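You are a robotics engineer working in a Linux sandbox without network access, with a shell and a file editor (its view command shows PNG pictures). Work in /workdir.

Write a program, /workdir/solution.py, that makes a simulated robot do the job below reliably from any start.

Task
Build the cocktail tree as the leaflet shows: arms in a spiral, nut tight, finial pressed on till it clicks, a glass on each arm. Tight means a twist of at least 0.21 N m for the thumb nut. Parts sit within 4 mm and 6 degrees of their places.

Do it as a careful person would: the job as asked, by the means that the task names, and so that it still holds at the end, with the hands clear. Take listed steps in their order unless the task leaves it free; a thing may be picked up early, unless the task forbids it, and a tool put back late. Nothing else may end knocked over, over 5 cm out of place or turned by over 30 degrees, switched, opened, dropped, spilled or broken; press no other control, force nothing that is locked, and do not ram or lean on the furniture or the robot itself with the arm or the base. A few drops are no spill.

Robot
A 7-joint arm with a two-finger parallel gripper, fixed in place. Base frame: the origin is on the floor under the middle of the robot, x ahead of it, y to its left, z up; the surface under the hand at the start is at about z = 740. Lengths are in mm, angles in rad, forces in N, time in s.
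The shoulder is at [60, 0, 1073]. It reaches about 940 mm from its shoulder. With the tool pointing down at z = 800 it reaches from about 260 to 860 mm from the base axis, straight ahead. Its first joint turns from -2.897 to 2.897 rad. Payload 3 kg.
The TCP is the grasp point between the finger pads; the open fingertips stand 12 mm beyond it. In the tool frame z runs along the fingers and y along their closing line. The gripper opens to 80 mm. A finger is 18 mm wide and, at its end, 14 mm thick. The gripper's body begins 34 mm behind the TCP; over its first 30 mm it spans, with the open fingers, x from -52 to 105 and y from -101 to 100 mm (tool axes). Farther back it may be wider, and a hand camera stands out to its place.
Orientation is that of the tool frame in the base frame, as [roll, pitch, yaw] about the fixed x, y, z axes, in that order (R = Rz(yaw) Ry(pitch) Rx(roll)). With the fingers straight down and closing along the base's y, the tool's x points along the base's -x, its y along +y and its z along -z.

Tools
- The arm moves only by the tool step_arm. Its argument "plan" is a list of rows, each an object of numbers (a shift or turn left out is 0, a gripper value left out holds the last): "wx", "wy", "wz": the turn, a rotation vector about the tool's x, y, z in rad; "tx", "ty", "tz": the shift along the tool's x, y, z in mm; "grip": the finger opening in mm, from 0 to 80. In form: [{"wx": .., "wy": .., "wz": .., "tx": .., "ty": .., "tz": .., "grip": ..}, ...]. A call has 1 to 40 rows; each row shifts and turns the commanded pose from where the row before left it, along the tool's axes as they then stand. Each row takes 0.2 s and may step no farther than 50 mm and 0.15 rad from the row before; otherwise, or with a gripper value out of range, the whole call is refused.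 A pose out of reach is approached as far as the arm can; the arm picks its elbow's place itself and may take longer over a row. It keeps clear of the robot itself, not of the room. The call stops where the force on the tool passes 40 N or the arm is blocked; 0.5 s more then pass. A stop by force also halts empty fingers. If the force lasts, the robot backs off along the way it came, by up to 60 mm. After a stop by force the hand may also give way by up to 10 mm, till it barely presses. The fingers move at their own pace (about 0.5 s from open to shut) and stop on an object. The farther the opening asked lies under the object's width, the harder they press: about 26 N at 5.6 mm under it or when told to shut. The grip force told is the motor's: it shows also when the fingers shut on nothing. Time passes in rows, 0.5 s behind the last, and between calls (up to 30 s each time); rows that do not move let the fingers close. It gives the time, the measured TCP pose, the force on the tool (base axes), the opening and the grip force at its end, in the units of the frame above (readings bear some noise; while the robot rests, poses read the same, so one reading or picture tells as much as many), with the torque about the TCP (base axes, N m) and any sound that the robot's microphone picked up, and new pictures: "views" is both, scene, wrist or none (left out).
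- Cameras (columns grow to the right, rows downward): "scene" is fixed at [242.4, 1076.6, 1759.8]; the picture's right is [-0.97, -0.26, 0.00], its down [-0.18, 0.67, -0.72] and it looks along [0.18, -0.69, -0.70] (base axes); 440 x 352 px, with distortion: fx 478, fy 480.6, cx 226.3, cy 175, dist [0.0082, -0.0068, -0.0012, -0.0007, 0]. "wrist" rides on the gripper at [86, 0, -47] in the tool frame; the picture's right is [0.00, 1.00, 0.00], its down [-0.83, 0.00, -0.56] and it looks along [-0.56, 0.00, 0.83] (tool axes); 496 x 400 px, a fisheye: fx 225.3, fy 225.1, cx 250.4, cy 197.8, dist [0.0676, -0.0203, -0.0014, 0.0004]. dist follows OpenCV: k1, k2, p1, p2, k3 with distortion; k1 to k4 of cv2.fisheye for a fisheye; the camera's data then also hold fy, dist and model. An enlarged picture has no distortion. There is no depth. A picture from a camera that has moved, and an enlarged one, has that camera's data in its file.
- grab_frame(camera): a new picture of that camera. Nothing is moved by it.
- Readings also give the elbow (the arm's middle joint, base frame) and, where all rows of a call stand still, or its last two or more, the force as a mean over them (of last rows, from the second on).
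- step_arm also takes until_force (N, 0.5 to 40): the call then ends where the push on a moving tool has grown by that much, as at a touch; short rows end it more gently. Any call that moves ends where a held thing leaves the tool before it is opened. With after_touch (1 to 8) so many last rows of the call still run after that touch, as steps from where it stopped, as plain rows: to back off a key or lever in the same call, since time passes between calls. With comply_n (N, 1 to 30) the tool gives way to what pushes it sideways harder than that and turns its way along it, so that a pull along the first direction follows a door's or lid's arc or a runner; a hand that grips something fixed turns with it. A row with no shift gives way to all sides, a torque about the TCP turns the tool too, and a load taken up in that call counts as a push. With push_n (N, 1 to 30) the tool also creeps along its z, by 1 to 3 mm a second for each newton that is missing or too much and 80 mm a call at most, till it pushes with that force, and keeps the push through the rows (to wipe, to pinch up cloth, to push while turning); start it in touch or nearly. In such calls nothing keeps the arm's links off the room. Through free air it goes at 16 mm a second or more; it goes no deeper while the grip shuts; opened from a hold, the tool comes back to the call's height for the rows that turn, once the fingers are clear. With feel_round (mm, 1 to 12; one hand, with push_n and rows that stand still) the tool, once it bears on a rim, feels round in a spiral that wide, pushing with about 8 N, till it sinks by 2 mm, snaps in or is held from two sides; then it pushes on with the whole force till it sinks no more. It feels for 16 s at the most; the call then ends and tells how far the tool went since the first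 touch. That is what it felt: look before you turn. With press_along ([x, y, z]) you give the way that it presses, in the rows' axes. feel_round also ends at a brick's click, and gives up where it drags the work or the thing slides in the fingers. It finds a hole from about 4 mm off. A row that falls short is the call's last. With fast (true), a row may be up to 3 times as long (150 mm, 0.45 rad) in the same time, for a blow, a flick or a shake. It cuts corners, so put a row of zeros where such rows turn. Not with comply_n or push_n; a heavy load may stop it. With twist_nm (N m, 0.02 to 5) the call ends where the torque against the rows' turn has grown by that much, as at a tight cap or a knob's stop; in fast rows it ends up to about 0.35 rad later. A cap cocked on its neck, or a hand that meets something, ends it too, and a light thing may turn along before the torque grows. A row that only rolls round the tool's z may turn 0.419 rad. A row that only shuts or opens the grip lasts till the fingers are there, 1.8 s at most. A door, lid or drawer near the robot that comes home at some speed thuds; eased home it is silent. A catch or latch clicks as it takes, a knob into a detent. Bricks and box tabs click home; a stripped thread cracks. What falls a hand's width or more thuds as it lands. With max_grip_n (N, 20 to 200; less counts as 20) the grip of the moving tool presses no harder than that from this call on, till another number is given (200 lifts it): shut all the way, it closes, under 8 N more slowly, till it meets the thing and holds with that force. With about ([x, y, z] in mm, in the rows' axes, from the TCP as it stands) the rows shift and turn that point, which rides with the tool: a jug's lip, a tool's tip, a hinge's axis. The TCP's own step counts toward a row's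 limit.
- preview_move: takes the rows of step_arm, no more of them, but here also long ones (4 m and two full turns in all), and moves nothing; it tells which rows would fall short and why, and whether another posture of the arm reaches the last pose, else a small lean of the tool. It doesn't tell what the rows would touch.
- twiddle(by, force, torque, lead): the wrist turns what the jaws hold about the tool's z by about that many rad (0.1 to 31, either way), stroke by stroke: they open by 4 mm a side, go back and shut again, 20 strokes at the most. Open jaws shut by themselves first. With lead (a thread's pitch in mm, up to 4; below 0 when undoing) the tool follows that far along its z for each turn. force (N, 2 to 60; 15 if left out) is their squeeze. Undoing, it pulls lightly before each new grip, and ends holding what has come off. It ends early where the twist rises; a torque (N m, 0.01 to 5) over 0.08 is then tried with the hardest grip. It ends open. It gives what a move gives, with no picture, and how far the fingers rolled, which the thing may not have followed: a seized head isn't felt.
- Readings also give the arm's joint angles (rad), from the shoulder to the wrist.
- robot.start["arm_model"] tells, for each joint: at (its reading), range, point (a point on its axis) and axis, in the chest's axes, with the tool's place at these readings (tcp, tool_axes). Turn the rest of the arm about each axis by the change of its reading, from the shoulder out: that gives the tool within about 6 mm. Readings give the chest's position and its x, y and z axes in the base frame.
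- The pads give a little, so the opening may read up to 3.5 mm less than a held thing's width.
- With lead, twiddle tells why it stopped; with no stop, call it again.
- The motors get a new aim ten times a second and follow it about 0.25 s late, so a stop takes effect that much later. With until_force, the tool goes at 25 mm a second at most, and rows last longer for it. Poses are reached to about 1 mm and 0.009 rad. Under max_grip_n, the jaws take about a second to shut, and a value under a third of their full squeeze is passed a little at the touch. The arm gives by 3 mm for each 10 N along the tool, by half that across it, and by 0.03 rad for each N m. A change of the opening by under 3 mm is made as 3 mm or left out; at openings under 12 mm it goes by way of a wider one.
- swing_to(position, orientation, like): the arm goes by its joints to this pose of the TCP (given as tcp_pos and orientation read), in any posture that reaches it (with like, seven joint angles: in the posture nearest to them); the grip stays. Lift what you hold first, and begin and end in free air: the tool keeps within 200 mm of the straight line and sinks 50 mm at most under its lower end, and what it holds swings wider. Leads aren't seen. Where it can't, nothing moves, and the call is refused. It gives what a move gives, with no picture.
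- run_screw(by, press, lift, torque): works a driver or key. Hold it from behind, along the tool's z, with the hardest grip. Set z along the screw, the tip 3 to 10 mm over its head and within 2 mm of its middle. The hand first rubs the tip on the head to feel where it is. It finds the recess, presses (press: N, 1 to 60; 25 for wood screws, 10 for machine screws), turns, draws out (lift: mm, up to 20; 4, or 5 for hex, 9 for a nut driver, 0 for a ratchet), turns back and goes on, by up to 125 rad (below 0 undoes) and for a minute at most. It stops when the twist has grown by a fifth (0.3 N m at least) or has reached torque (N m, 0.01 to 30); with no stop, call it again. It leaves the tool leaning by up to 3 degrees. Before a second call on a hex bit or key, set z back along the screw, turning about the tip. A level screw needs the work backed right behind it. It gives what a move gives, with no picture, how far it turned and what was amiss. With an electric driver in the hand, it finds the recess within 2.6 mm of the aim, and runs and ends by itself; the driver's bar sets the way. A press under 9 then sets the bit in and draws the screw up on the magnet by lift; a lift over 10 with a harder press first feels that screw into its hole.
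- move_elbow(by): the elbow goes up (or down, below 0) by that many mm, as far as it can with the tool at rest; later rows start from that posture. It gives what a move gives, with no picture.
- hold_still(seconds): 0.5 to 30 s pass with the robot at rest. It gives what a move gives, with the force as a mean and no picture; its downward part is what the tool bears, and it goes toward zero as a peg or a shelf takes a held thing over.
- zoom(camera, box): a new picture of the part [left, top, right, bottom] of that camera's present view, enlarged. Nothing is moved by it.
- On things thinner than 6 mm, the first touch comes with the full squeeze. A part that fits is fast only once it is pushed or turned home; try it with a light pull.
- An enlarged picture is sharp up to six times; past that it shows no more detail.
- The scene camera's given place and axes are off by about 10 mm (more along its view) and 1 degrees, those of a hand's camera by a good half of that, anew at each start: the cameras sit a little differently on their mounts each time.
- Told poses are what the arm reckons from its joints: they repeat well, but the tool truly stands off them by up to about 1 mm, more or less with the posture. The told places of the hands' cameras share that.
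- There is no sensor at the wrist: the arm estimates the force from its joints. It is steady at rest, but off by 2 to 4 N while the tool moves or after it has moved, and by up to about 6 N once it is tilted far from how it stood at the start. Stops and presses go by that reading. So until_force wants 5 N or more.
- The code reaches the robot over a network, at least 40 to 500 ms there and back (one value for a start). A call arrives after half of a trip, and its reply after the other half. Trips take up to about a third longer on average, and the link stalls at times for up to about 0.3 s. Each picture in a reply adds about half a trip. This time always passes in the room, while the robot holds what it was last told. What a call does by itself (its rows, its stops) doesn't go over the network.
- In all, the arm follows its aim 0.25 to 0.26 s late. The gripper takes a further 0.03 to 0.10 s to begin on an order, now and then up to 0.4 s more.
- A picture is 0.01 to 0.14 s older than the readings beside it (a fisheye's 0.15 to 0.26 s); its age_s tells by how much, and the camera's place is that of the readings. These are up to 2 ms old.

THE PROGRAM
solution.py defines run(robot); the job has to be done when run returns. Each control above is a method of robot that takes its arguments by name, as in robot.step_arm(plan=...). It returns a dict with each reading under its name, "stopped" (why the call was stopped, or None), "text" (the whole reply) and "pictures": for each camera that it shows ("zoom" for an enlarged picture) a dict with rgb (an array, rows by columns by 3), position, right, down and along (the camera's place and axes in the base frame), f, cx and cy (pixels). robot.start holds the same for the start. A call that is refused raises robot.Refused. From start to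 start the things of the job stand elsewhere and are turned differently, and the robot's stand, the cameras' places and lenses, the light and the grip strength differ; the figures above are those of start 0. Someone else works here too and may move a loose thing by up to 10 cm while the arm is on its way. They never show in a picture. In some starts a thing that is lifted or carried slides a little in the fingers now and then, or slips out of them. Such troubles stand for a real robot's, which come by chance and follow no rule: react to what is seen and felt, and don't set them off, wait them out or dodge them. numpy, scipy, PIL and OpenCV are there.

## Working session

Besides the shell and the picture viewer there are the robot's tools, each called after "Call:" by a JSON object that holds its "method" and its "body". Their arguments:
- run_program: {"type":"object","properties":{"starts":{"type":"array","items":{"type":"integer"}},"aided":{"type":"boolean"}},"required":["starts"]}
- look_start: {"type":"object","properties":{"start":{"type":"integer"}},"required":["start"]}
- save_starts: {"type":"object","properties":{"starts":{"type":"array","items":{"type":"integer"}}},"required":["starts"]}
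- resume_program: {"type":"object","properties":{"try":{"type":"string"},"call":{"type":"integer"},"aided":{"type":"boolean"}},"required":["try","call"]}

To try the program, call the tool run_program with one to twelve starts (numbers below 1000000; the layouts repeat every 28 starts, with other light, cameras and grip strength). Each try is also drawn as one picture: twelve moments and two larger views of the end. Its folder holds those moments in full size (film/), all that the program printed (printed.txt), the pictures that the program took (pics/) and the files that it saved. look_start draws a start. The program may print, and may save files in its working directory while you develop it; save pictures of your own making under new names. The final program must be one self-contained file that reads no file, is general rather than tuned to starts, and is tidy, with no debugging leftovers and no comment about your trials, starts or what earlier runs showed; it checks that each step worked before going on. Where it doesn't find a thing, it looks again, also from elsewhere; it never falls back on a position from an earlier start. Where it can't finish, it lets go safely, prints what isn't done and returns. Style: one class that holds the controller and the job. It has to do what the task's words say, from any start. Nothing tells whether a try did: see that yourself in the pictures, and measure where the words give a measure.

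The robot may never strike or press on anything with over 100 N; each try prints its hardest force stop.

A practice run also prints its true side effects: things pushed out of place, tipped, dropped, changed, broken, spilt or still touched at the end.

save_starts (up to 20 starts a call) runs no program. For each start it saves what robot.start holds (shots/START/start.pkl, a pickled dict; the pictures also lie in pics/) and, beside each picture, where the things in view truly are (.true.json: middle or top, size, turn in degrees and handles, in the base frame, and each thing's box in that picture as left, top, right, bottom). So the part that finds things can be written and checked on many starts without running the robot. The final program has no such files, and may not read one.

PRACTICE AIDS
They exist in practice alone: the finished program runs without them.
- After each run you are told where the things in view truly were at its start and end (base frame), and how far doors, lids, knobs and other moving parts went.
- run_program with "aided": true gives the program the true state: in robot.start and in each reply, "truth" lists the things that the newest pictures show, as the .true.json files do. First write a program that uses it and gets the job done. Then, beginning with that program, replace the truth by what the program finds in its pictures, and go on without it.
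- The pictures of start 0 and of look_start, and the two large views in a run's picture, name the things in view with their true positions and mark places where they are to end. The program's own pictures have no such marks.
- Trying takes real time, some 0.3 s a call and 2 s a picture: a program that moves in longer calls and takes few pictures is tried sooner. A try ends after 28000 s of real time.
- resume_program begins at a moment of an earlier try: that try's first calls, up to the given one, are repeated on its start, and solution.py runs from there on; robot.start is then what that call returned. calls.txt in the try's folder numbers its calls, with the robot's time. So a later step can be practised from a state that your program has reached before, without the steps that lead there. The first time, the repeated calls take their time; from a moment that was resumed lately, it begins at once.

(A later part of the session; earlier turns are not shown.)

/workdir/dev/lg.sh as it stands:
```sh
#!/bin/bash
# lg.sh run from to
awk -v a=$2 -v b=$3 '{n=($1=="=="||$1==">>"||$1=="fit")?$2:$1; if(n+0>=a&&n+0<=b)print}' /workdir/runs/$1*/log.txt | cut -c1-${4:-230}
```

Call:
{"method": "run_program", "body": {"starts": [2,3,5,6,7,8,9,10,11,12]}}

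```text
start 2: the program ran to its end; ended at 1487 s after 710 calls; force stops 0; side effects: none; picture: runs/021_start2/film.png
truly, at the start (base frame, mm): tree arm middle [530.0, 480.0, 746.0], turned -15.0 degrees; banded shooter glass middle [603.0, -254.0, 768.0], turned 72.0 degrees; tree spacer middle [519.0, -314.0, 747.0], turned -63.0 degrees; tree arm middle [458.0, 348.0, 746.0], turned 8.0 degrees; banded shooter glass middle [549.0, -149.0, 768.0], turned 34.0 degrees; tree spacer middle [337.0, -178.0, 747.0], turned 40.0 degrees; tree arm middle [403.0, 217.0, 746.0], turned -61.0 degrees; banded shooter glass middle [471.0, -269.0, 768.0], turned 145.0 degrees; tree spacer middle [350.0, -111.0, 747.0], turned -159.0 degrees; tree arm middle [681.0, 555.0, 746.0], turned 104.0 degrees; banded shooter glass middle [709.0, -369.0, 768.0], turned -120.0 degrees; tree spacer middle [436.0, -322.0, 747.0], turned 36.0 degrees; tree arm middle [660.0, 388.0, 746.0], turned -22.0 degrees; banded shooter glass middle [335.0, -337.0, 768.0], turned 154.0 degrees; tree spacer middle [395.0, 2.0, 747.0], turned 55.0 degrees; tree arm middle [607.0, 234.0, 746.0], turned 127.0 degrees
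truly, at the end (base frame, mm): tree arm middle [508.0, 118.0, 906.0], turned 134.0 degrees; banded shooter glass middle [518.0, -5.0, 827.0], turned 43.0 degrees; tree spacer middle [544.0, 81.0, 867.0], turned 139.0 degrees; tree arm middle [579.0, 46.0, 828.0], turned -46.0 degrees; banded shooter glass middle [530.0, -209.0, 760.0], turned -10.0 degrees; tree spacer middle [544.0, 81.0, 841.0], turned -81.0 degrees; tree arm middle [530.0, 33.0, 802.0], turned -105.0 degrees; banded shooter glass middle [606.0, 18.0, 853.0], turned 175.0 degrees; tree spacer middle [544.0, 82.0, 815.0], turned 136.0 degrees; tree arm middle [558.0, 130.0, 880.0], turned 73.0 degrees; banded shooter glass middle [569.0, 169.0, 905.0], turned 15.0 degrees; tree spacer middle [544.0, 81.0, 893.0], turned -1.0 degrees; tree arm middle [593.0, 94.0, 854.0], turned 14.0 degrees; banded shooter glass middle [631.0, 104.0, 879.0], turned -161.0 degrees; tree spacer middle [544.0, 81.0, 789.0], turned -114.0 degrees; tree arm middle [495.0, 68.0, 776.0], turned -165.0 degrees
81 Setback: the arm slipped out of the fingers.
367 Setback: the glass sits badly in the fingers.
381 Setback: the glass slipped out of the fingers.
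397 Setback: the glass caught on the cup's rim.
401 Setback: the glass sits badly in the fingers.
419 Setback: the glass sits badly in the fingers.
454 Setback: the glass sits badly in the fingers.
552 Setback: no glass is in sight.
574 Setback: no glass is in sight.
596 Setback: no glass is in sight.
619 Setback: no glass is in sight.
641 Setback: no glass is in sight.
663 Setback: no glass is in sight.
685 Setback: no glass is in sight.
707 Setback: no glass is in sight.
707 Stopped, as no glass is in sight. Not done: glass 6.

start 3: the program ran to its end; ended at 984 s after 514 calls; force stops 0; side effects: none; picture: runs/021_start3/film.png
truly, at the start (base frame, mm): tree arm middle [854.0, 46.0, 746.0], turned -10.0 degrees; banded shooter glass middle [342.0, -307.0, 768.0], turned 28.0 degrees; tree spacer middle [255.0, -265.0, 747.0], turned 170.0 degrees; tree arm middle [761.0, -133.0, 746.0], turned 74.0 degrees; banded shooter glass middle [348.0, -518.0, 768.0], turned 70.0 degrees; tree spacer middle [84.0, -371.0, 747.0], turned -133.0 degrees; tree arm middle [666.0, -72.0, 746.0], turned 94.0 degrees; banded shooter glass middle [356.0, -636.0, 768.0], turned 65.0 degrees; tree spacer middle [286.0, -188.0, 747.0], turned -76.0 degrees; tree arm middle [884.0, -169.0, 746.0], turned -20.0 degrees; banded shooter glass middle [194.0, -622.0, 768.0], turned 56.0 degrees; tree spacer middle [448.0, -109.0, 747.0], turned -20.0 degrees; tree arm middle [549.0, -102.0, 746.0], turned 71.0 degrees; banded shooter glass middle [311.0, -409.0, 768.0], turned 93.0 degrees; tree spacer middle [38.0, -338.0, 747.0], turned 170.0 degrees; tree arm middle [817.0, -296.0, 746.0], turned 23.0 degrees
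truly, at the end (base frame, mm): tree arm middle [543.0, -226.0, 906.0], turned 89.0 degrees; banded shooter glass middle [465.0, -233.0, 801.0], turned -106.0 degrees; tree spacer middle [542.0, -277.0, 841.0], turned -161.0 degrees; tree arm middle [542.0, -327.0, 828.0], turned -91.0 degrees; banded shooter glass middle [542.0, -367.0, 853.0], turned 130.0 degrees; tree spacer middle [542.0, -277.0, 867.0], turned 91.0 degrees; tree arm middle [498.0, -302.0, 802.0], turned -150.0 degrees; banded shooter glass middle [622.0, -234.0, 905.0], turned 155.0 degrees; tree spacer middle [542.0, -277.0, 815.0], turned -91.0 degrees; tree arm middle [586.0, -253.0, 880.0], turned 28.0 degrees; banded shooter glass middle [544.0, -187.0, 931.0], turned 56.0 degrees; tree spacer middle [542.0, -277.0, 789.0], turned -19.0 degrees; tree arm middle [498.0, -252.0, 776.0], turned 150.0 degrees; banded shooter glass middle [465.0, -322.0, 827.0], turned -117.0 degrees; tree spacer middle [541.0, -277.0, 893.0], turned -117.0 degrees; tree arm middle [585.0, -303.0, 854.0], turned -31.0 degrees
66 Setback: the arm's hub caught on the pole.
301 Setback: the spacer is not where it seemed.
512 The cocktail tree is built.

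start 5: the program ran to its end; ended at 379 s after 277 calls; force stops 0; side effects: none; picture: runs/021_start5/film.png
truly, at the start (base frame, mm): tree arm middle [69.0, 767.0, 746.0], turned 155.0 degrees; banded shooter glass middle [631.0, 268.0, 768.0], turned -31.0 degrees; tree spacer middle [452.0, 318.0, 747.0], turned -150.0 degrees; tree arm middle [153.0, 648.0, 746.0], turned 10.0 degrees; banded shooter glass middle [551.0, 257.0, 768.0], turned 7.0 degrees; tree spacer middle [487.0, 98.0, 747.0], turned 175.0 degrees; tree arm middle [243.0, 461.0, 746.0], turned -42.0 degrees; banded shooter glass middle [567.0, -60.0, 768.0], turned -146.0 degrees; tree spacer middle [398.0, 136.0, 747.0], turned -68.0 degrees; tree arm middle [273.0, 840.0, 746.0], turned -172.0 degrees; banded shooter glass middle [356.0, 311.0, 768.0], turned 86.0 degrees; tree spacer middle [571.0, 63.0, 747.0], turned -8.0 degrees; tree arm middle [309.0, 736.0, 746.0], turned 32.0 degrees; banded shooter glass middle [714.0, 299.0, 768.0], turned 135.0 degrees; tree spacer middle [439.0, 49.0, 747.0], turned 53.0 degrees; tree arm middle [415.0, 603.0, 746.0], turned 5.0 degrees
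truly, at the end (base frame, mm): tree arm middle [69.0, 767.0, 746.0], turned 155.0 degrees; banded shooter glass middle [631.0, 268.0, 768.0], turned -31.0 degrees; tree spacer middle [427.0, 442.0, 790.0], turned 115.0 degrees; tree arm middle [477.0, 442.0, 826.0], turned 0.0 degrees; banded shooter glass middle [551.0, 257.0, 768.0], turned 7.0 degrees; tree arm middle [402.0, 398.0, 775.0], turned -120.0 degrees; banded shooter glass middle [567.0, -60.0, 768.0], turned -146.0 degrees; tree spacer middle [427.0, 442.0, 816.0], turned -94.0 degrees; tree arm middle [263.0, 705.0, 746.0], turned -105.0 degrees; banded shooter glass middle [356.0, 311.0, 768.0], turned 86.0 degrees; tree spacer middle [571.0, 63.0, 747.0], turned -8.0 degrees; tree arm middle [452.0, 486.0, 853.0], turned 60.0 degrees; banded shooter glass middle [714.0, 299.0, 768.0], turned 135.0 degrees; tree arm middle [452.0, 398.0, 800.0], turned -60.0 degrees; banded shooter glass middle [601.0, 184.0, 768.0], turned -94.0 degrees; thumb nut middle [681.0, 91.0, 747.0], turned 87.0 degrees
232 Setback: the arm was stopped on its way.
235 Setback: the arm was stopped on its way.
238 Setback: the arm was stopped on its way.
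241 Setback: the arm was stopped on its way.
244 Setback: the arm was stopped on its way.
247 Setback: the arm was stopped on its way.
250 Setback: the arm was stopped on its way.
253 Setback: the arm was stopped on its way.
253 Stopped, as the arm was stopped on its way. Not done: arm 5, spacer 5, arm 6, nut, finial, glass 1, glass 2, glass 3, glass 4, glass 5, glass 6.
256 Setback: the arm was stopped on its way.
259 Setback: the arm was stopped on its way.
262 Setback: the arm was stopped on its way.
265 Setback: the arm was stopped on its way.
268 Setback: the arm was stopped on its way.
271 Setback: the arm was stopped on its way.
274 Setback: the arm was stopped on its way.
277 Setback: the arm was stopped on its way.
277 The hand is not clear, as the arm was stopped on its way.

start 6: the program ran to its end; ended at 836 s after 466 calls; force stops 0; side effects: none; picture: runs/021_start6/film.png
truly, at the start (base frame, mm): tree arm middle [518.0, 403.0, 746.0], turned -152.0 degrees; banded shooter glass middle [350.0, -74.0, 768.0], turned 62.0 degrees; tree spacer middle [496.0, 176.0, 747.0], turned -36.0 degrees; tree arm middle [390.0, 294.0, 746.0], turned -73.0 degrees; banded shooter glass middle [344.0, -363.0, 768.0], turned 40.0 degrees; tree spacer middle [260.0, -155.0, 747.0], turned 109.0 degrees; tree arm middle [330.0, 155.0, 746.0], turned 91.0 degrees; banded shooter glass middle [637.0, -349.0, 768.0], turned -122.0 degrees; tree spacer middle [396.0, -181.0, 747.0], turned -52.0 degrees; tree arm middle [709.0, 455.0, 746.0], turned 156.0 degrees; banded shooter glass middle [438.0, -413.0, 768.0], turned 87.0 degrees; tree arm middle [690.0, 302.0, 746.0], turned 154.0 degrees; banded shooter glass middle [551.0,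 -304.0, 768.0], turned -136.0 degrees; tree spacer middle [275.0, -478.0, 747.0], turned -116.0 degrees; tree arm middle [562.0, 229.0, 746.0], turned -21.0 degrees; banded shooter glass middle [368.0, -254.0, 768.0], turned 118.0 degrees
truly, at the end (base frame, mm): tree arm middle [487.0, 59.0, 879.0], turned 73.0 degrees; banded shooter glass middle [387.0, -13.0, 801.0], turned 62.0 degrees; tree arm middle [508.0, -25.0, 828.0], turned -46.0 degrees; banded shooter glass middle [499.0, 98.0, 905.0], turned -125.0 degrees; tree spacer middle [473.0, 11.0, 841.0], turned 3.0 degrees; tree arm middle [424.0, -2.0, 776.0], turned -165.0 degrees; banded shooter glass middle [560.0, 32.0, 879.0], turned -47.0 degrees; tree arm middle [438.0, 48.0, 905.0], turned 133.0 degrees; banded shooter glass middle [412.0, 76.0, 931.0], turned 102.0 degrees; tree spacer middle [473.0, 11.0, 867.0], turned 57.0 degrees; tree arm middle [522.0, 23.0, 854.0], turned 14.0 degrees; banded shooter glass middle [535.0, -54.0, 853.0], turned -62.0 degrees; tree spacer middle [473.0, 11.0, 892.0], turned -29.0 degrees; tree arm middle [459.0, -38.0, 802.0], turned -106.0 degrees; banded shooter glass middle [447.0, -78.0, 827.0], turned 163.0 degrees; thumb nut middle [473.0, 11.0, 918.0], turned 7.0 degrees
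254 Setback: the arm is not where it seemed.
463 The cocktail tree is built.

start 7: the program ran to its end; ended at 858 s after 468 calls; force stops 0; side effects: none; picture: runs/021_start7/film.png
truly, at the start (base frame, mm): tree arm middle [510.0, 414.0, 746.0], turned 3.0 degrees; banded shooter glass middle [348.0, -150.0, 768.0], turned 130.0 degrees; tree spacer middle [376.0, -90.0, 747.0], turned 76.0 degrees; tree arm middle [425.0, 329.0, 746.0], turned -1.0 degrees; banded shooter glass middle [255.0, -238.0, 768.0], turned 87.0 degrees; tree spacer middle [437.0, -374.0, 747.0], turned 56.0 degrees; tree arm middle [408.0, 268.0, 746.0], turned -20.0 degrees; banded shooter glass middle [437.0, -281.0, 768.0], turned -127.0 degrees; tree spacer middle [337.0, 64.0, 747.0], turned 44.0 degrees; tree arm middle [570.0, 171.0, 746.0], turned 151.0 degrees; banded shooter glass middle [507.0, -225.0, 768.0], turned -98.0 degrees; tree spacer middle [318.0, -447.0, 747.0], turned -133.0 degrees; tree arm middle [364.0, 173.0, 746.0], turned -36.0 degrees; banded shooter glass middle [368.0, -233.0, 768.0], turned 74.0 degrees; tree spacer middle [230.0, -388.0, 747.0], turned 153.0 degrees; tree arm middle [678.0, 260.0, 746.0], turned 50.0 degrees
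truly, at the end (base frame, mm): tree arm middle [437.0, 47.0, 906.0], turned 134.0 degrees; banded shooter glass middle [450.0, -76.0, 827.0], turned -109.0 degrees; tree spacer middle [473.0, 10.0, 893.0], turned 15.0 degrees; tree arm middle [487.0, 59.0, 880.0], turned 74.0 degrees; banded shooter glass middle [498.0, 97.0, 905.0], turned -108.0 degrees; tree spacer middle [473.0, 11.0, 815.0], turned 4.0 degrees; tree arm middle [509.0, -25.0, 828.0], turned -45.0 degrees; banded shooter glass middle [561.0, 34.0, 879.0], turned -68.0 degrees; tree spacer middle [473.0, 11.0, 789.0], turned -33.0 degrees; tree arm middle [460.0, -38.0, 802.0], turned -105.0 degrees; banded shooter glass middle [388.0, -13.0, 801.0], turned 127.0 degrees; tree spacer middle [473.0, 11.0, 867.0], turned 107.0 degrees; tree arm middle [424.0, -2.0, 776.0], turned -165.0 degrees; banded shooter glass middle [536.0, -53.0, 853.0], turned -151.0 degrees; tree spacer middle [473.0, 11.0, 841.0], turned 29.0 degrees; tree arm middle [522.0, 24.0, 854.0], turned 15.0 degrees
466 The cocktail tree is built.

start 8: the program ran to its end; ended at 879 s after 434 calls; force stops 0; side effects: none; picture: runs/021_start8/film.png
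truly, at the start (base frame, mm): tree arm middle [154.0, 720.0, 746.0], turned -84.0 degrees; banded shooter glass middle [761.0, 167.0, 768.0], turned -157.0 degrees; tree spacer middle [697.0, 78.0, 747.0], turned -95.0 degrees; tree arm middle [210.0, 540.0, 746.0], turned 37.0 degrees; banded shooter glass middle [311.0, 269.0, 768.0], turned -83.0 degrees; tree spacer middle [506.0, -104.0, 747.0], turned -139.0 degrees; tree arm middle [279.0, 400.0, 746.0], turned 73.0 degrees; banded shooter glass middle [510.0, -7.0, 768.0], turned 81.0 degrees; tree spacer middle [477.0, 142.0, 747.0], turned 177.0 degrees; tree arm middle [311.0, 692.0, 746.0], turned 31.0 degrees; banded shooter glass middle [421.0, 211.0, 768.0], turned 8.0 degrees; tree spacer middle [414.0, 79.0, 747.0], turned -59.0 degrees; tree arm middle [362.0, 628.0, 746.0], turned 41.0 degrees; banded shooter glass middle [709.0, -35.0, 768.0], turned 106.0 degrees; tree spacer middle [584.0, 100.0, 747.0], turned 110.0 degrees; tree arm middle [398.0, 515.0, 746.0], turned 56.0 degrees
truly, at the end (base frame, mm): tree arm middle [426.0, 342.0, 906.0], turned 180.0 degrees; banded shooter glass middle [567.0, 341.0, 853.0], turned -82.0 degrees; tree spacer middle [477.0, 342.0, 867.0], turned 74.0 degrees; tree arm middle [502.0, 386.0, 854.0], turned 60.0 degrees; banded shooter glass middle [523.0, 265.0, 827.0], turned -24.0 degrees; tree spacer middle [477.0, 341.0, 893.0], turned -145.0 degrees; tree arm middle [502.0, 298.0, 802.0], turned -60.0 degrees; banded shooter glass middle [522.0, 419.0, 879.0], turned 141.0 degrees; tree spacer middle [477.0, 342.0, 789.0], turned 128.0 degrees; tree arm middle [452.0, 386.0, 880.0], turned 119.0 degrees; banded shooter glass middle [432.0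, 264.0, 801.0], turned 8.0 degrees; tree spacer middle [477.0, 342.0, 841.0], turned -125.0 degrees; tree arm middle [527.0, 342.0, 828.0], turned 0.0 degrees; banded shooter glass middle [387.0, 343.0, 931.0], turned 122.0 degrees; tree spacer middle [477.0, 342.0, 815.0], turned -137.0 degrees; tree arm middle [452.0, 298.0, 776.0], turned -120.0 degrees
431 The cocktail tree is built.

start 9: the program ran to its end; ended at 952 s after 469 calls; force stops 0; side effects: none; picture: runs/021_start9/film.png
truly, at the start (base frame, mm): tree arm middle [529.0, 526.0, 746.0], turned -70.0 degrees; banded shooter glass middle [431.0, -273.0, 768.0], turned -121.0 degrees; tree spacer middle [630.0, 161.0, 747.0], turned 132.0 degrees; tree arm middle [445.0, 285.0, 746.0], turned -36.0 degrees; banded shooter glass middle [459.0, -124.0, 768.0], turned 155.0 degrees; tree spacer middle [634.0, -253.0, 747.0], turned 65.0 degrees; tree arm middle [398.0, 199.0, 746.0], turned 136.0 degrees; banded shooter glass middle [352.0, -453.0, 768.0], turned -129.0 degrees; tree spacer middle [227.0, -193.0, 747.0], turned -16.0 degrees; tree arm middle [804.0, 375.0, 746.0], turned -28.0 degrees; banded shooter glass middle [373.0, -146.0, 768.0], turned -61.0 degrees; tree spacer middle [391.0, -41.0, 747.0], turned -83.0 degrees; tree arm middle [629.0, 359.0, 746.0], turned -16.0 degrees; banded shooter glass middle [644.0, -360.0, 768.0], turned 35.0 degrees; tree spacer middle [561.0, -409.0, 747.0], turned -177.0 degrees; tree arm middle [571.0, 312.0, 746.0], turned -38.0 degrees
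truly, at the end (base frame, mm): tree arm middle [522.0, 95.0, 880.0], turned 74.0 degrees; banded shooter glass middle [595.0, 69.0, 879.0], turned -106.0 degrees; tree spacer middle [508.0, 46.0, 815.0], turned 64.0 degrees; tree arm middle [460.0, 33.0, 776.0], turned -165.0 degrees; banded shooter glass middle [421.0, 24.0, 801.0], turned 125.0 degrees; tree spacer middle [508.0, 46.0, 841.0], turned 27.0 degrees; tree arm middle [544.0, 10.0, 828.0], turned -45.0 degrees; banded shooter glass middle [445.0, 111.0, 931.0], turned -114.0 degrees; tree spacer middle [508.0, 47.0, 867.0], turned -115.0 degrees; tree arm middle [473.0, 82.0, 906.0], turned 134.0 degrees; banded shooter glass middle [485.0, -41.0, 827.0], turned -46.0 degrees; tree spacer middle [508.0, 47.0, 789.0], turned 17.0 degrees; tree arm middle [557.0, 59.0, 854.0], turned 14.0 degrees; banded shooter glass middle [533.0, 134.0, 905.0], turned 126.0 degrees; tree spacer middle [508.0, 46.0, 893.0], turned -157.0 degrees; tree arm middle [495.0, -3.0, 802.0], turned -105.0 degrees
27 Setback: the fingers met something on their way down.
466 The cocktail tree is built.

start 10: the program ran to its end; ended at 861 s after 421 calls; force stops 0; side effects: none; picture: runs/021_start10/film.png
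truly, at the start (base frame, mm): tree arm middle [52.0, 797.0, 746.0], turned -127.0 degrees; banded shooter glass middle [375.0, 176.0, 768.0], turned 2.0 degrees; tree spacer middle [478.0, 78.0, 747.0], turned -159.0 degrees; tree arm middle [103.0, 632.0, 746.0], turned -5.0 degrees; banded shooter glass middle [609.0, 144.0, 768.0], turned 60.0 degrees; tree spacer middle [405.0, -12.0, 747.0], turned -147.0 degrees; tree arm middle [192.0, 532.0, 746.0], turned 176.0 degrees; banded shooter glass middle [414.0, 291.0, 768.0], turned -73.0 degrees; tree spacer middle [348.0, 300.0, 747.0], turned -119.0 degrees; tree arm middle [200.0, 767.0, 746.0], turned 53.0 degrees; banded shooter glass middle [480.0, -5.0, 768.0], turned 41.0 degrees; tree spacer middle [279.0, 295.0, 747.0], turned 44.0 degrees; tree arm middle [387.0, 713.0, 746.0], turned -79.0 degrees; banded shooter glass middle [548.0, 240.0, 768.0], turned 136.0 degrees; tree spacer middle [482.0, 127.0, 747.0], turned 12.0 degrees; tree arm middle [213.0, 414.0, 746.0], turned -122.0 degrees
truly, at the end (base frame, mm): tree arm middle [402.0, 486.0, 854.0], turned 60.0 degrees; banded shooter glass middle [375.0, 176.0, 768.0], turned 2.0 degrees; tree spacer middle [377.0, 442.0, 867.0], turned 121.0 degrees; tree arm middle [427.0, 442.0, 828.0], turned -1.0 degrees; banded shooter glass middle [609.0, 144.0, 768.0], turned 60.0 degrees; tree spacer middle [377.0, 441.0, 893.0], turned -64.0 degrees; tree arm middle [402.0, 398.0, 802.0], turned -60.0 degrees; banded shooter glass middle [414.0, 291.0, 768.0], turned -73.0 degrees; tree spacer middle [377.0, 441.0, 789.0], turned -127.0 degrees; tree arm middle [326.0, 442.0, 906.0], turned 180.0 degrees; banded shooter glass middle [480.0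, -5.0, 768.0], turned 41.0 degrees; tree spacer middle [377.0, 442.0, 815.0], turned 83.0 degrees; tree arm middle [352.0, 486.0, 880.0], turned 119.0 degrees; banded shooter glass middle [548.0, 240.0, 768.0], turned 136.0 degrees; tree spacer middle [377.0, 443.0, 841.0], turned -57.0 degrees; tree arm middle [352.0, 398.0, 776.0], turned -120.0 degrees
205 Setback: the arm slipped out of the fingers.
216 Setback: the fingers missed the arm.
360 Setback: the hand has no room to take the finial.
362 Setback: the hand has no room to take the finial.
364 Setback: the hand has no room to take the finial.
386 Setback: no finial is in sight.
392 Setback: the hand has no room to take the finial.
394 Setback: the hand has no room to take the finial.
396 Setback: the hand has no room to take the finial.
418 Setback: no finial is in sight.
418 Stopped, as no finial is in sight. Not done: finial, glass 1, glass 2, glass 3, glass 4, glass 5, glass 6.

start 11: the program ran to its end; ended at 951 s after 480 calls; force stops 0; side effects: none; picture: runs/021_start11/film.png
truly, at the start (base frame, mm): tree arm middle [111.0, 731.0, 746.0], turned 158.0 degrees; banded shooter glass middle [657.0, 105.0, 768.0], turned 56.0 degrees; tree spacer middle [388.0, 271.0, 747.0], turned 24.0 degrees; tree arm middle [160.0, 548.0, 746.0], turned -115.0 degrees; banded shooter glass middle [507.0, 16.0, 768.0], turned 161.0 degrees; tree spacer middle [582.0, 133.0, 747.0], turned 112.0 degrees; tree arm middle [256.0, 371.0, 746.0], turned -105.0 degrees; banded shooter glass middle [641.0, -27.0, 768.0], turned -51.0 degrees; tree spacer middle [656.0, 179.0, 747.0], turned 6.0 degrees; tree arm middle [329.0, 813.0, 746.0], turned 23.0 degrees; banded shooter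 glass middle [726.0, 261.0, 768.0], turned -79.0 degrees; tree spacer middle [539.0, -88.0, 747.0], turned -140.0 degrees; tree arm middle [291.0, 713.0, 746.0], turned 11.0 degrees; banded shooter glass middle [489.0, 147.0, 768.0], turned -126.0 degrees; tree spacer middle [346.0, 160.0, 747.0], turned 21.0 degrees; tree arm middle [348.0, 581.0, 746.0], turned 0.0 degrees
truly, at the end (base frame, mm): tree arm middle [402.0, 436.0, 880.0], turned 119.0 degrees; banded shooter glass middle [473.0, 470.0, 879.0], turned 116.0 degrees; tree spacer middle [426.0, 392.0, 789.0], turned -22.0 degrees; tree arm middle [477.0, 392.0, 828.0], turned -1.0 degrees; banded shooter glass middle [383.0, 471.0, 905.0], turned -49.0 degrees; tree spacer middle [427.0, 392.0, 841.0], turned -54.0 degrees; tree arm middle [402.0, 348.0, 776.0], turned -120.0 degrees; banded shooter glass middle [337.0, 392.0, 931.0], turned -37.0 degrees; tree spacer middle [427.0, 392.0, 867.0], turned 143.0 degrees; tree arm middle [376.0, 392.0, 906.0], turned 179.0 degrees; banded shooter glass middle [472.0, 313.0, 827.0], turned -79.0 degrees; tree spacer middle [427.0, 392.0, 893.0], turned -171.0 degrees; tree arm middle [452.0, 436.0, 854.0], turned 59.0 degrees; banded shooter glass middle [383.0, 315.0, 801.0], turned 99.0 degrees; tree spacer middle [427.0, 393.0, 815.0], turned -66.0 degrees; tree arm middle [452.0, 348.0, 802.0], turned -60.0 degrees
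293 Setback: the hand has no room to take the nut.
477 The cocktail tree is built.

start 12: the program ran to its end; ended at 995 s after 472 calls; force stops 0; side effects: none; picture: runs/021_start12/film.png
truly, at the start (base frame, mm): tree arm middle [719.0, -15.0, 746.0], turned -46.0 degrees; banded shooter glass middle [223.0, -526.0, 768.0], turned 45.0 degrees; tree spacer middle [324.0, -207.0, 747.0], turned 59.0 degrees; tree arm middle [644.0, -70.0, 746.0], turned -49.0 degrees; banded shooter glass middle [132.0, -653.0, 768.0], turned 42.0 degrees; tree spacer middle [34.0, -333.0, 747.0], turned 113.0 degrees; tree arm middle [465.0, -185.0, 746.0], turned -1.0 degrees; banded shooter glass middle [98.0, -433.0, 768.0], turned 60.0 degrees; tree spacer middle [224.0, -601.0, 747.0], turned 38.0 degrees; tree arm middle [833.0, -30.0, 746.0], turned -80.0 degrees; banded shooter glass middle [303.0, -507.0, 768.0], turned -115.0 degrees; tree spacer middle [277.0, -411.0, 747.0], turned 2.0 degrees; tree arm middle [809.0, -233.0, 746.0], turned -15.0 degrees; banded shooter glass middle [303.0, -608.0, 768.0], turned -121.0 degrees; tree spacer middle [93.0, -522.0, 747.0], turned -167.0 degrees; tree arm middle [616.0, -252.0, 746.0], turned -32.0 degrees
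truly, at the end (base frame, mm): tree arm middle [485.0, -353.0, 854.0], turned -31.0 degrees; banded shooter glass middle [440.0, -417.0, 853.0], turned 90.0 degrees; tree spacer middle [442.0, -326.0, 789.0], turned 46.0 degrees; tree arm middle [441.0, -377.0, 828.0], turned -91.0 degrees; banded shooter glass middle [444.0, -236.0, 931.0], turned 58.0 degrees; tree spacer middle [442.0, -327.0, 893.0], turned 178.0 degrees; tree arm middle [398.0, -352.0, 802.0], turned -150.0 degrees; banded shooter glass middle [521.0, -285.0, 905.0], turned 176.0 degrees; tree spacer middle [442.0, -327.0, 841.0], turned 132.0 degrees; tree arm middle [443.0, -276.0, 906.0], turned 89.0 degrees; banded shooter glass middle [364.0, -282.0, 801.0], turned 95.0 degrees; tree spacer middle [443.0, -327.0, 815.0], turned 68.0 degrees; tree arm middle [486.0, -303.0, 880.0], turned 28.0 degrees; banded shooter glass middle [521.0, -375.0, 879.0], turned 14.0 degrees; tree spacer middle [442.0, -327.0, 867.0], turned 105.0 degrees; tree arm middle [398.0, -302.0, 776.0], turned 150.0 degrees
34 Setback: the fingers missed the arm.
329 Setback: the hand has no room to take the finial.
470 The cocktail tree is built.
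```

```bash
cd /workdir; for s in 2 3 6 7 8 9 10 11 12; do echo -n "$s: "; grep -h -E "twiddle|tighten<_p.*rolled" runs/021_start$s/log.txt | sed -E "s/.* p\[[^ ]+ [^ ]+ ([0-9.]+)\].*\] (the twist)?.*rolled: ([0-9.]+).*strokes: ([0-9]+).*/z\1 \2 r\3 s\4;/" | tr '\n' ' '; echo; grep -h TORQUE runs/021_start$s/log.txt | cut -c1-200; done; dev/lg.sh 021_start2 362 402 175 | sed -E 's/ q\[[^]]*\]//; s/stopped in row ([0-9]+): /R\1 /'
```

```text
2: z932.9  r17.0 s7; z930.0  r16.057 s6; z929.6 the twist r4.782 s4; 
TORQUE base [-0.05, -0.02, 0.2] shut 0.22 (28.2, 38.4) curve [0.47, 0.17, 0.11, 0.38, 0.47, 0.32, 0.54, 0.51] rolled 0.279
3: z930.7  r17.0 s7; z928.3  r16.755 s6; z927.7 the twist r4.782 s5; 
TORQUE base [-0.06, -0.11, -0.1] shut -0.05 (28.1, 28.3) curve [0.22, 0.18, 0.24, 0.23, 0.26, 0.27, 0.29, 0.24] rolled 0.284
6: z932.1  r17.0 s7; z929.4  r16.93 s6; z927.8 the twist r4.346 s5; 
TORQUE base [0.04, 0.02, -0.03] shut 0.1 (27.7, 29.7) curve [0.25, 0.16, 0.17, 0.15, 0.36, 0.31, 0.41, 0.3] rolled 0.273
7: z930.7  r17.0 s7; z926.2  r16.232 s6; z925.9 the twist r4.765 s4; 
TORQUE base [-0.09, -0.03, -0.03] shut -0.04 (28.7, 28.9) curve [0.35, 0.27, 0.34, 0.37, 0.31, 0.27, 0.25, 0.24] rolled 0.279
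8: z934.2  r17.0 s7; z932.2  r16.232 s6; z932.0 the twist r4.608 s4; 
TORQUE base [0.07, 0.04, 0.07] shut 0.06 (27.7, 29.7) curve [0.48, 0.44, 0.46, 0.37, 0.31, 0.39, 0.29, 0.3] rolled 0.284
9: z934.0  r17.0 s7; z930.6  r16.057 s6; z929.9 the twist r5.114 s5; 
TORQUE base [-0.02, -0.04, -0.02] shut -0.01 (27.7, 44.9) curve [0.62, 0.62, 0.59, 0.61, 0.53, 0.62, 0.6, 0.54] rolled 0.274
10: z933.2  r17.0 s7; z929.8  r16.232 s6; z928.8 the twist r4.608 s4; 
TORQUE base [-0.02, 0.03, 0.03] shut 0.03 (28.3, 33.7) curve [0.49, 0.43, 0.44, 0.44, 0.49, 0.46, 0.47, 0.45] rolled 0.282
11: z932.0  r17.0 s7; z929.3  r16.232 s6; z928.6 the twist r4.939 s4; 
TORQUE base [-0.12, -0.08, -0.07] shut -0.04 (28.1, 36.7) curve [0.49, 0.28, 0.27, 0.29, 0.2, 0.12, 0.08, 0.08] rolled 0.283
12: z935.5  r17.0 s7; z933.9  r16.755 s6; z932.9 the twist r4.328 s4; 
TORQUE base [-0.11, 0.01, -0.06] shut -0.06 (28.1, 26.2) curve [0.3, 0.29, 0.35, 0.26, 0.29, 0.25, 0.24, 0.18] rolled 0.283
362 t716 lower_to<descend<grab p[456.5, -54.0, 790.0] F[0.7, 1.5, 1.7] Mz0.28 g68.1 e19  
363 t717 descend<grab<take p[458.0, -54.2, 786.3] F[0.7, 0.3, -0.1] Mz0.06 g68.1 e20  
364 t719 set_grip<grab<take p[458.1, -54.2, 786.4] F[0.7, 0.2, -0.1] Mz0.05 g44.7 e20  
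365 t722 travel<fit_glass<_p p[456.9, 58.8, 881.3] F[1.2, -0.9, -0.1] Mz0.06 g44.7 e7  
   fit 366 cup fit_glass share 0.93 at [456.19  58.03 771.26] d[-0.29 -0.94  1.26] w[ 0.1 -0.1  0. ]
   fit 367 glass look_in_hand share 0.42 at [458.51  56.81 839.65] d[ 2.67 -0.06  4.72] w[-0.3  2.6  0. ]
   fit 367 glass look_in_hand share 0.48 at [456.93  57.56 839.97] d[ 1.02 -0.64  5.06] w[-0.2 -0.3 -0. ]
>> 367 Setback: the glass sits badly in the fingers.
368 t724 rise<recover<_p p[457.4, 59.0, 1041.0] F[0.1, -0.3, -0.4] Mz-0.1 g44.7 e26  
369 t728 travel<put_down<recover p[382.8, -141.7, 830.2] F[0.6, 0.3, -0.2] Mz-0.06 g44.7 e29  
370 t731 lower_to<put_down<recover p[382.5, -141.4, 786.3] F[0.3, -0.6, 0.9] Mz0.05 g44.7 e82 R9 the force on the tool changed by as much as w
371 t732 set_grip<release<put_down p[382.5, -141.5, 786.3] F[0.5, -0.9, 0.7] Mz0.04 g67.8 e82  
372 t733 rise<put_down<recover p[382.6, -142.0, 855.7] F[0.3, 0.6, 0.0] Mz-0.12 g67.8 e-16  
373 t736 travel<reach_for<take p[546.8, -148.9, 914.6] F[0.6, 0.4, 0.1] Mz0.02 g67.8 e15  
375 t738 travel<reach_for<take p[547.6, -150.7, 850.2] F[0.6, 0.8, 1.4] Mz-0.04 g67.8 e38  
   fit 376 glass locate_part share 0.78 at [ 548.84 -148.69  740.88] d[0.06 1.14 0.88] w[-0.  0.  0.]
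377 t739 descend<grab<take p[548.1, -150.0, 830.1] F[-0.4, -0.3, 0.3] Mz0.04 g67.8 e41  
378 t742 lower_to<descend<grab p[549.3, -149.1, 789.1] F[-0.4, 0.4, 1.8] Mz-0.07 g67.8 e48  
379 t742 descend<grab<take p[548.7, -149.6, 786.0] F[0.6, 0.8, 1.3] Mz-0.04 g67.8 e48  
380 t744 set_grip<grab<take p[548.7, -149.5, 786.0] F[0.7, 1.0, 1.1] Mz-0.03 g45.0 e48  
381 t746 travel<fit_glass<_p p[533.5, -87.1, 873.4] F[-0.3, 0.9, 1.4] Mz-0.01 g0.0 e23 R4 the held thing left the tool; the commanded pose is 
>> 381 Setback: the glass slipped out of the fingers.
382 t747 rise<recover<_p p[533.9, -87.0, 919.7] F[0.1, 0.1, -0.5] Mz-0.13 g0.0 e1  
384 t750 travel<reach_for<take p[382.6, -142.5, 915.2] F[0.8, -0.1, 0.3] Mz0.07 g68.1 e-55  
386 t752 travel<reach_for<take p[382.9, -143.5, 851.5] F[0.1, 0.5, 0.6] Mz-0.1 g68.1 e-28  
   fit 387 glass locate_part share 0.76 at [ 382.19 -141.57  740.48] d[-0.82  1.16  0.48] w[0. 0. 0.]
388 t754 descend<grab<take p[382.4, -141.4, 830.2] F[1.6, 1.3, 0.6] Mz-0.02 g68.1 e25  
389 t756 lower_to<descend<grab p[382.9, -141.2, 789.4] F[-0.7, 1.2, 1.3] Mz-0.04 g68.1 e103  
390 t757 descend<grab<take p[381.9, -141.9, 786.5] F[0.4, 0.1, 1.5] Mz0.04 g68.1 e107  
391 t758 set_grip<grab<take p[381.9, -141.8, 786.6] F[0.1, -0.1, 1.6] Mz0.05 g46.2 e107  
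392 t761 travel<fit_glass<_p p[456.6, 57.8, 881.0] F[2.1, -0.4, 0.1] Mz0.01 g46.2 e-14  
   fit 393 cup fit_glass share 0.94 at [456.43  57.89 770.69] d[-0.27 -0.28  0.69] w[ 0.  -0.2 -0. ]
   fit 394 glass look_in_hand share 0.57 at [456.12  57.06 840.11] d[-1.12 -0.55  5.71] w[-0.2 -3.2 -0. ]
395 t764 travel<fit_glass<_p p[459.3, 59.5, 875.7] F[0.0, 0.7, 0.1] Mz-0.06 g46.2 e-5  
396 t766 settle<align<fit_glass p[459.3, 59.8, 827.5] F[0.7, 0.2, 0.6] Mz0.1 g46.2 e43  
397 t768 lower_to<sink<fit_glass p[459.5, 60.2, 820.1] F[0.0, 0.2, 3.3] Mz0.07 g46.2 e46 R4 the force on the tool changed by as much as was as
>> 397 Setback: the glass caught on the cup's rim.
398 t770 rise<recover<_p p[458.5, 59.9, 1036.0] F[-0.1, -0.3, -0.8] Mz-0.21 g46.2 e-41  
399 t772 travel<fit_glass<_p p[459.3, 59.7, 875.7] F[0.6, 0.7, -0.2] Mz0.12 g46.2 e-5  
   fit 400 cup fit_glass share 0.91 at [456.06  58.25 771.1 ] d[-0.69  0.27  1.1 ] w[ 0.1 -0.1  0. ]
   fit 401 glass look_in_hand share 0.52 at [457.66  58.37 832.3 ] d[ 0.89  0.48 -2.6 ] w[ 0.4 -1.4  0. ]
   fit 401 glass look_in_hand share 0.53 at [465.05  60.31 833.74] d[ 8.54  0.39 -1.2 ] w[ 0.7  3.2 -0. ]
>> 401 Setback: the glass sits badly in the fingers.
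402 t775 rise<recover<_p p[459.0, 59.2, 1036.0] F[0.2, 0.2, -0.8] Mz-0.07 g46.2 e-47  
```

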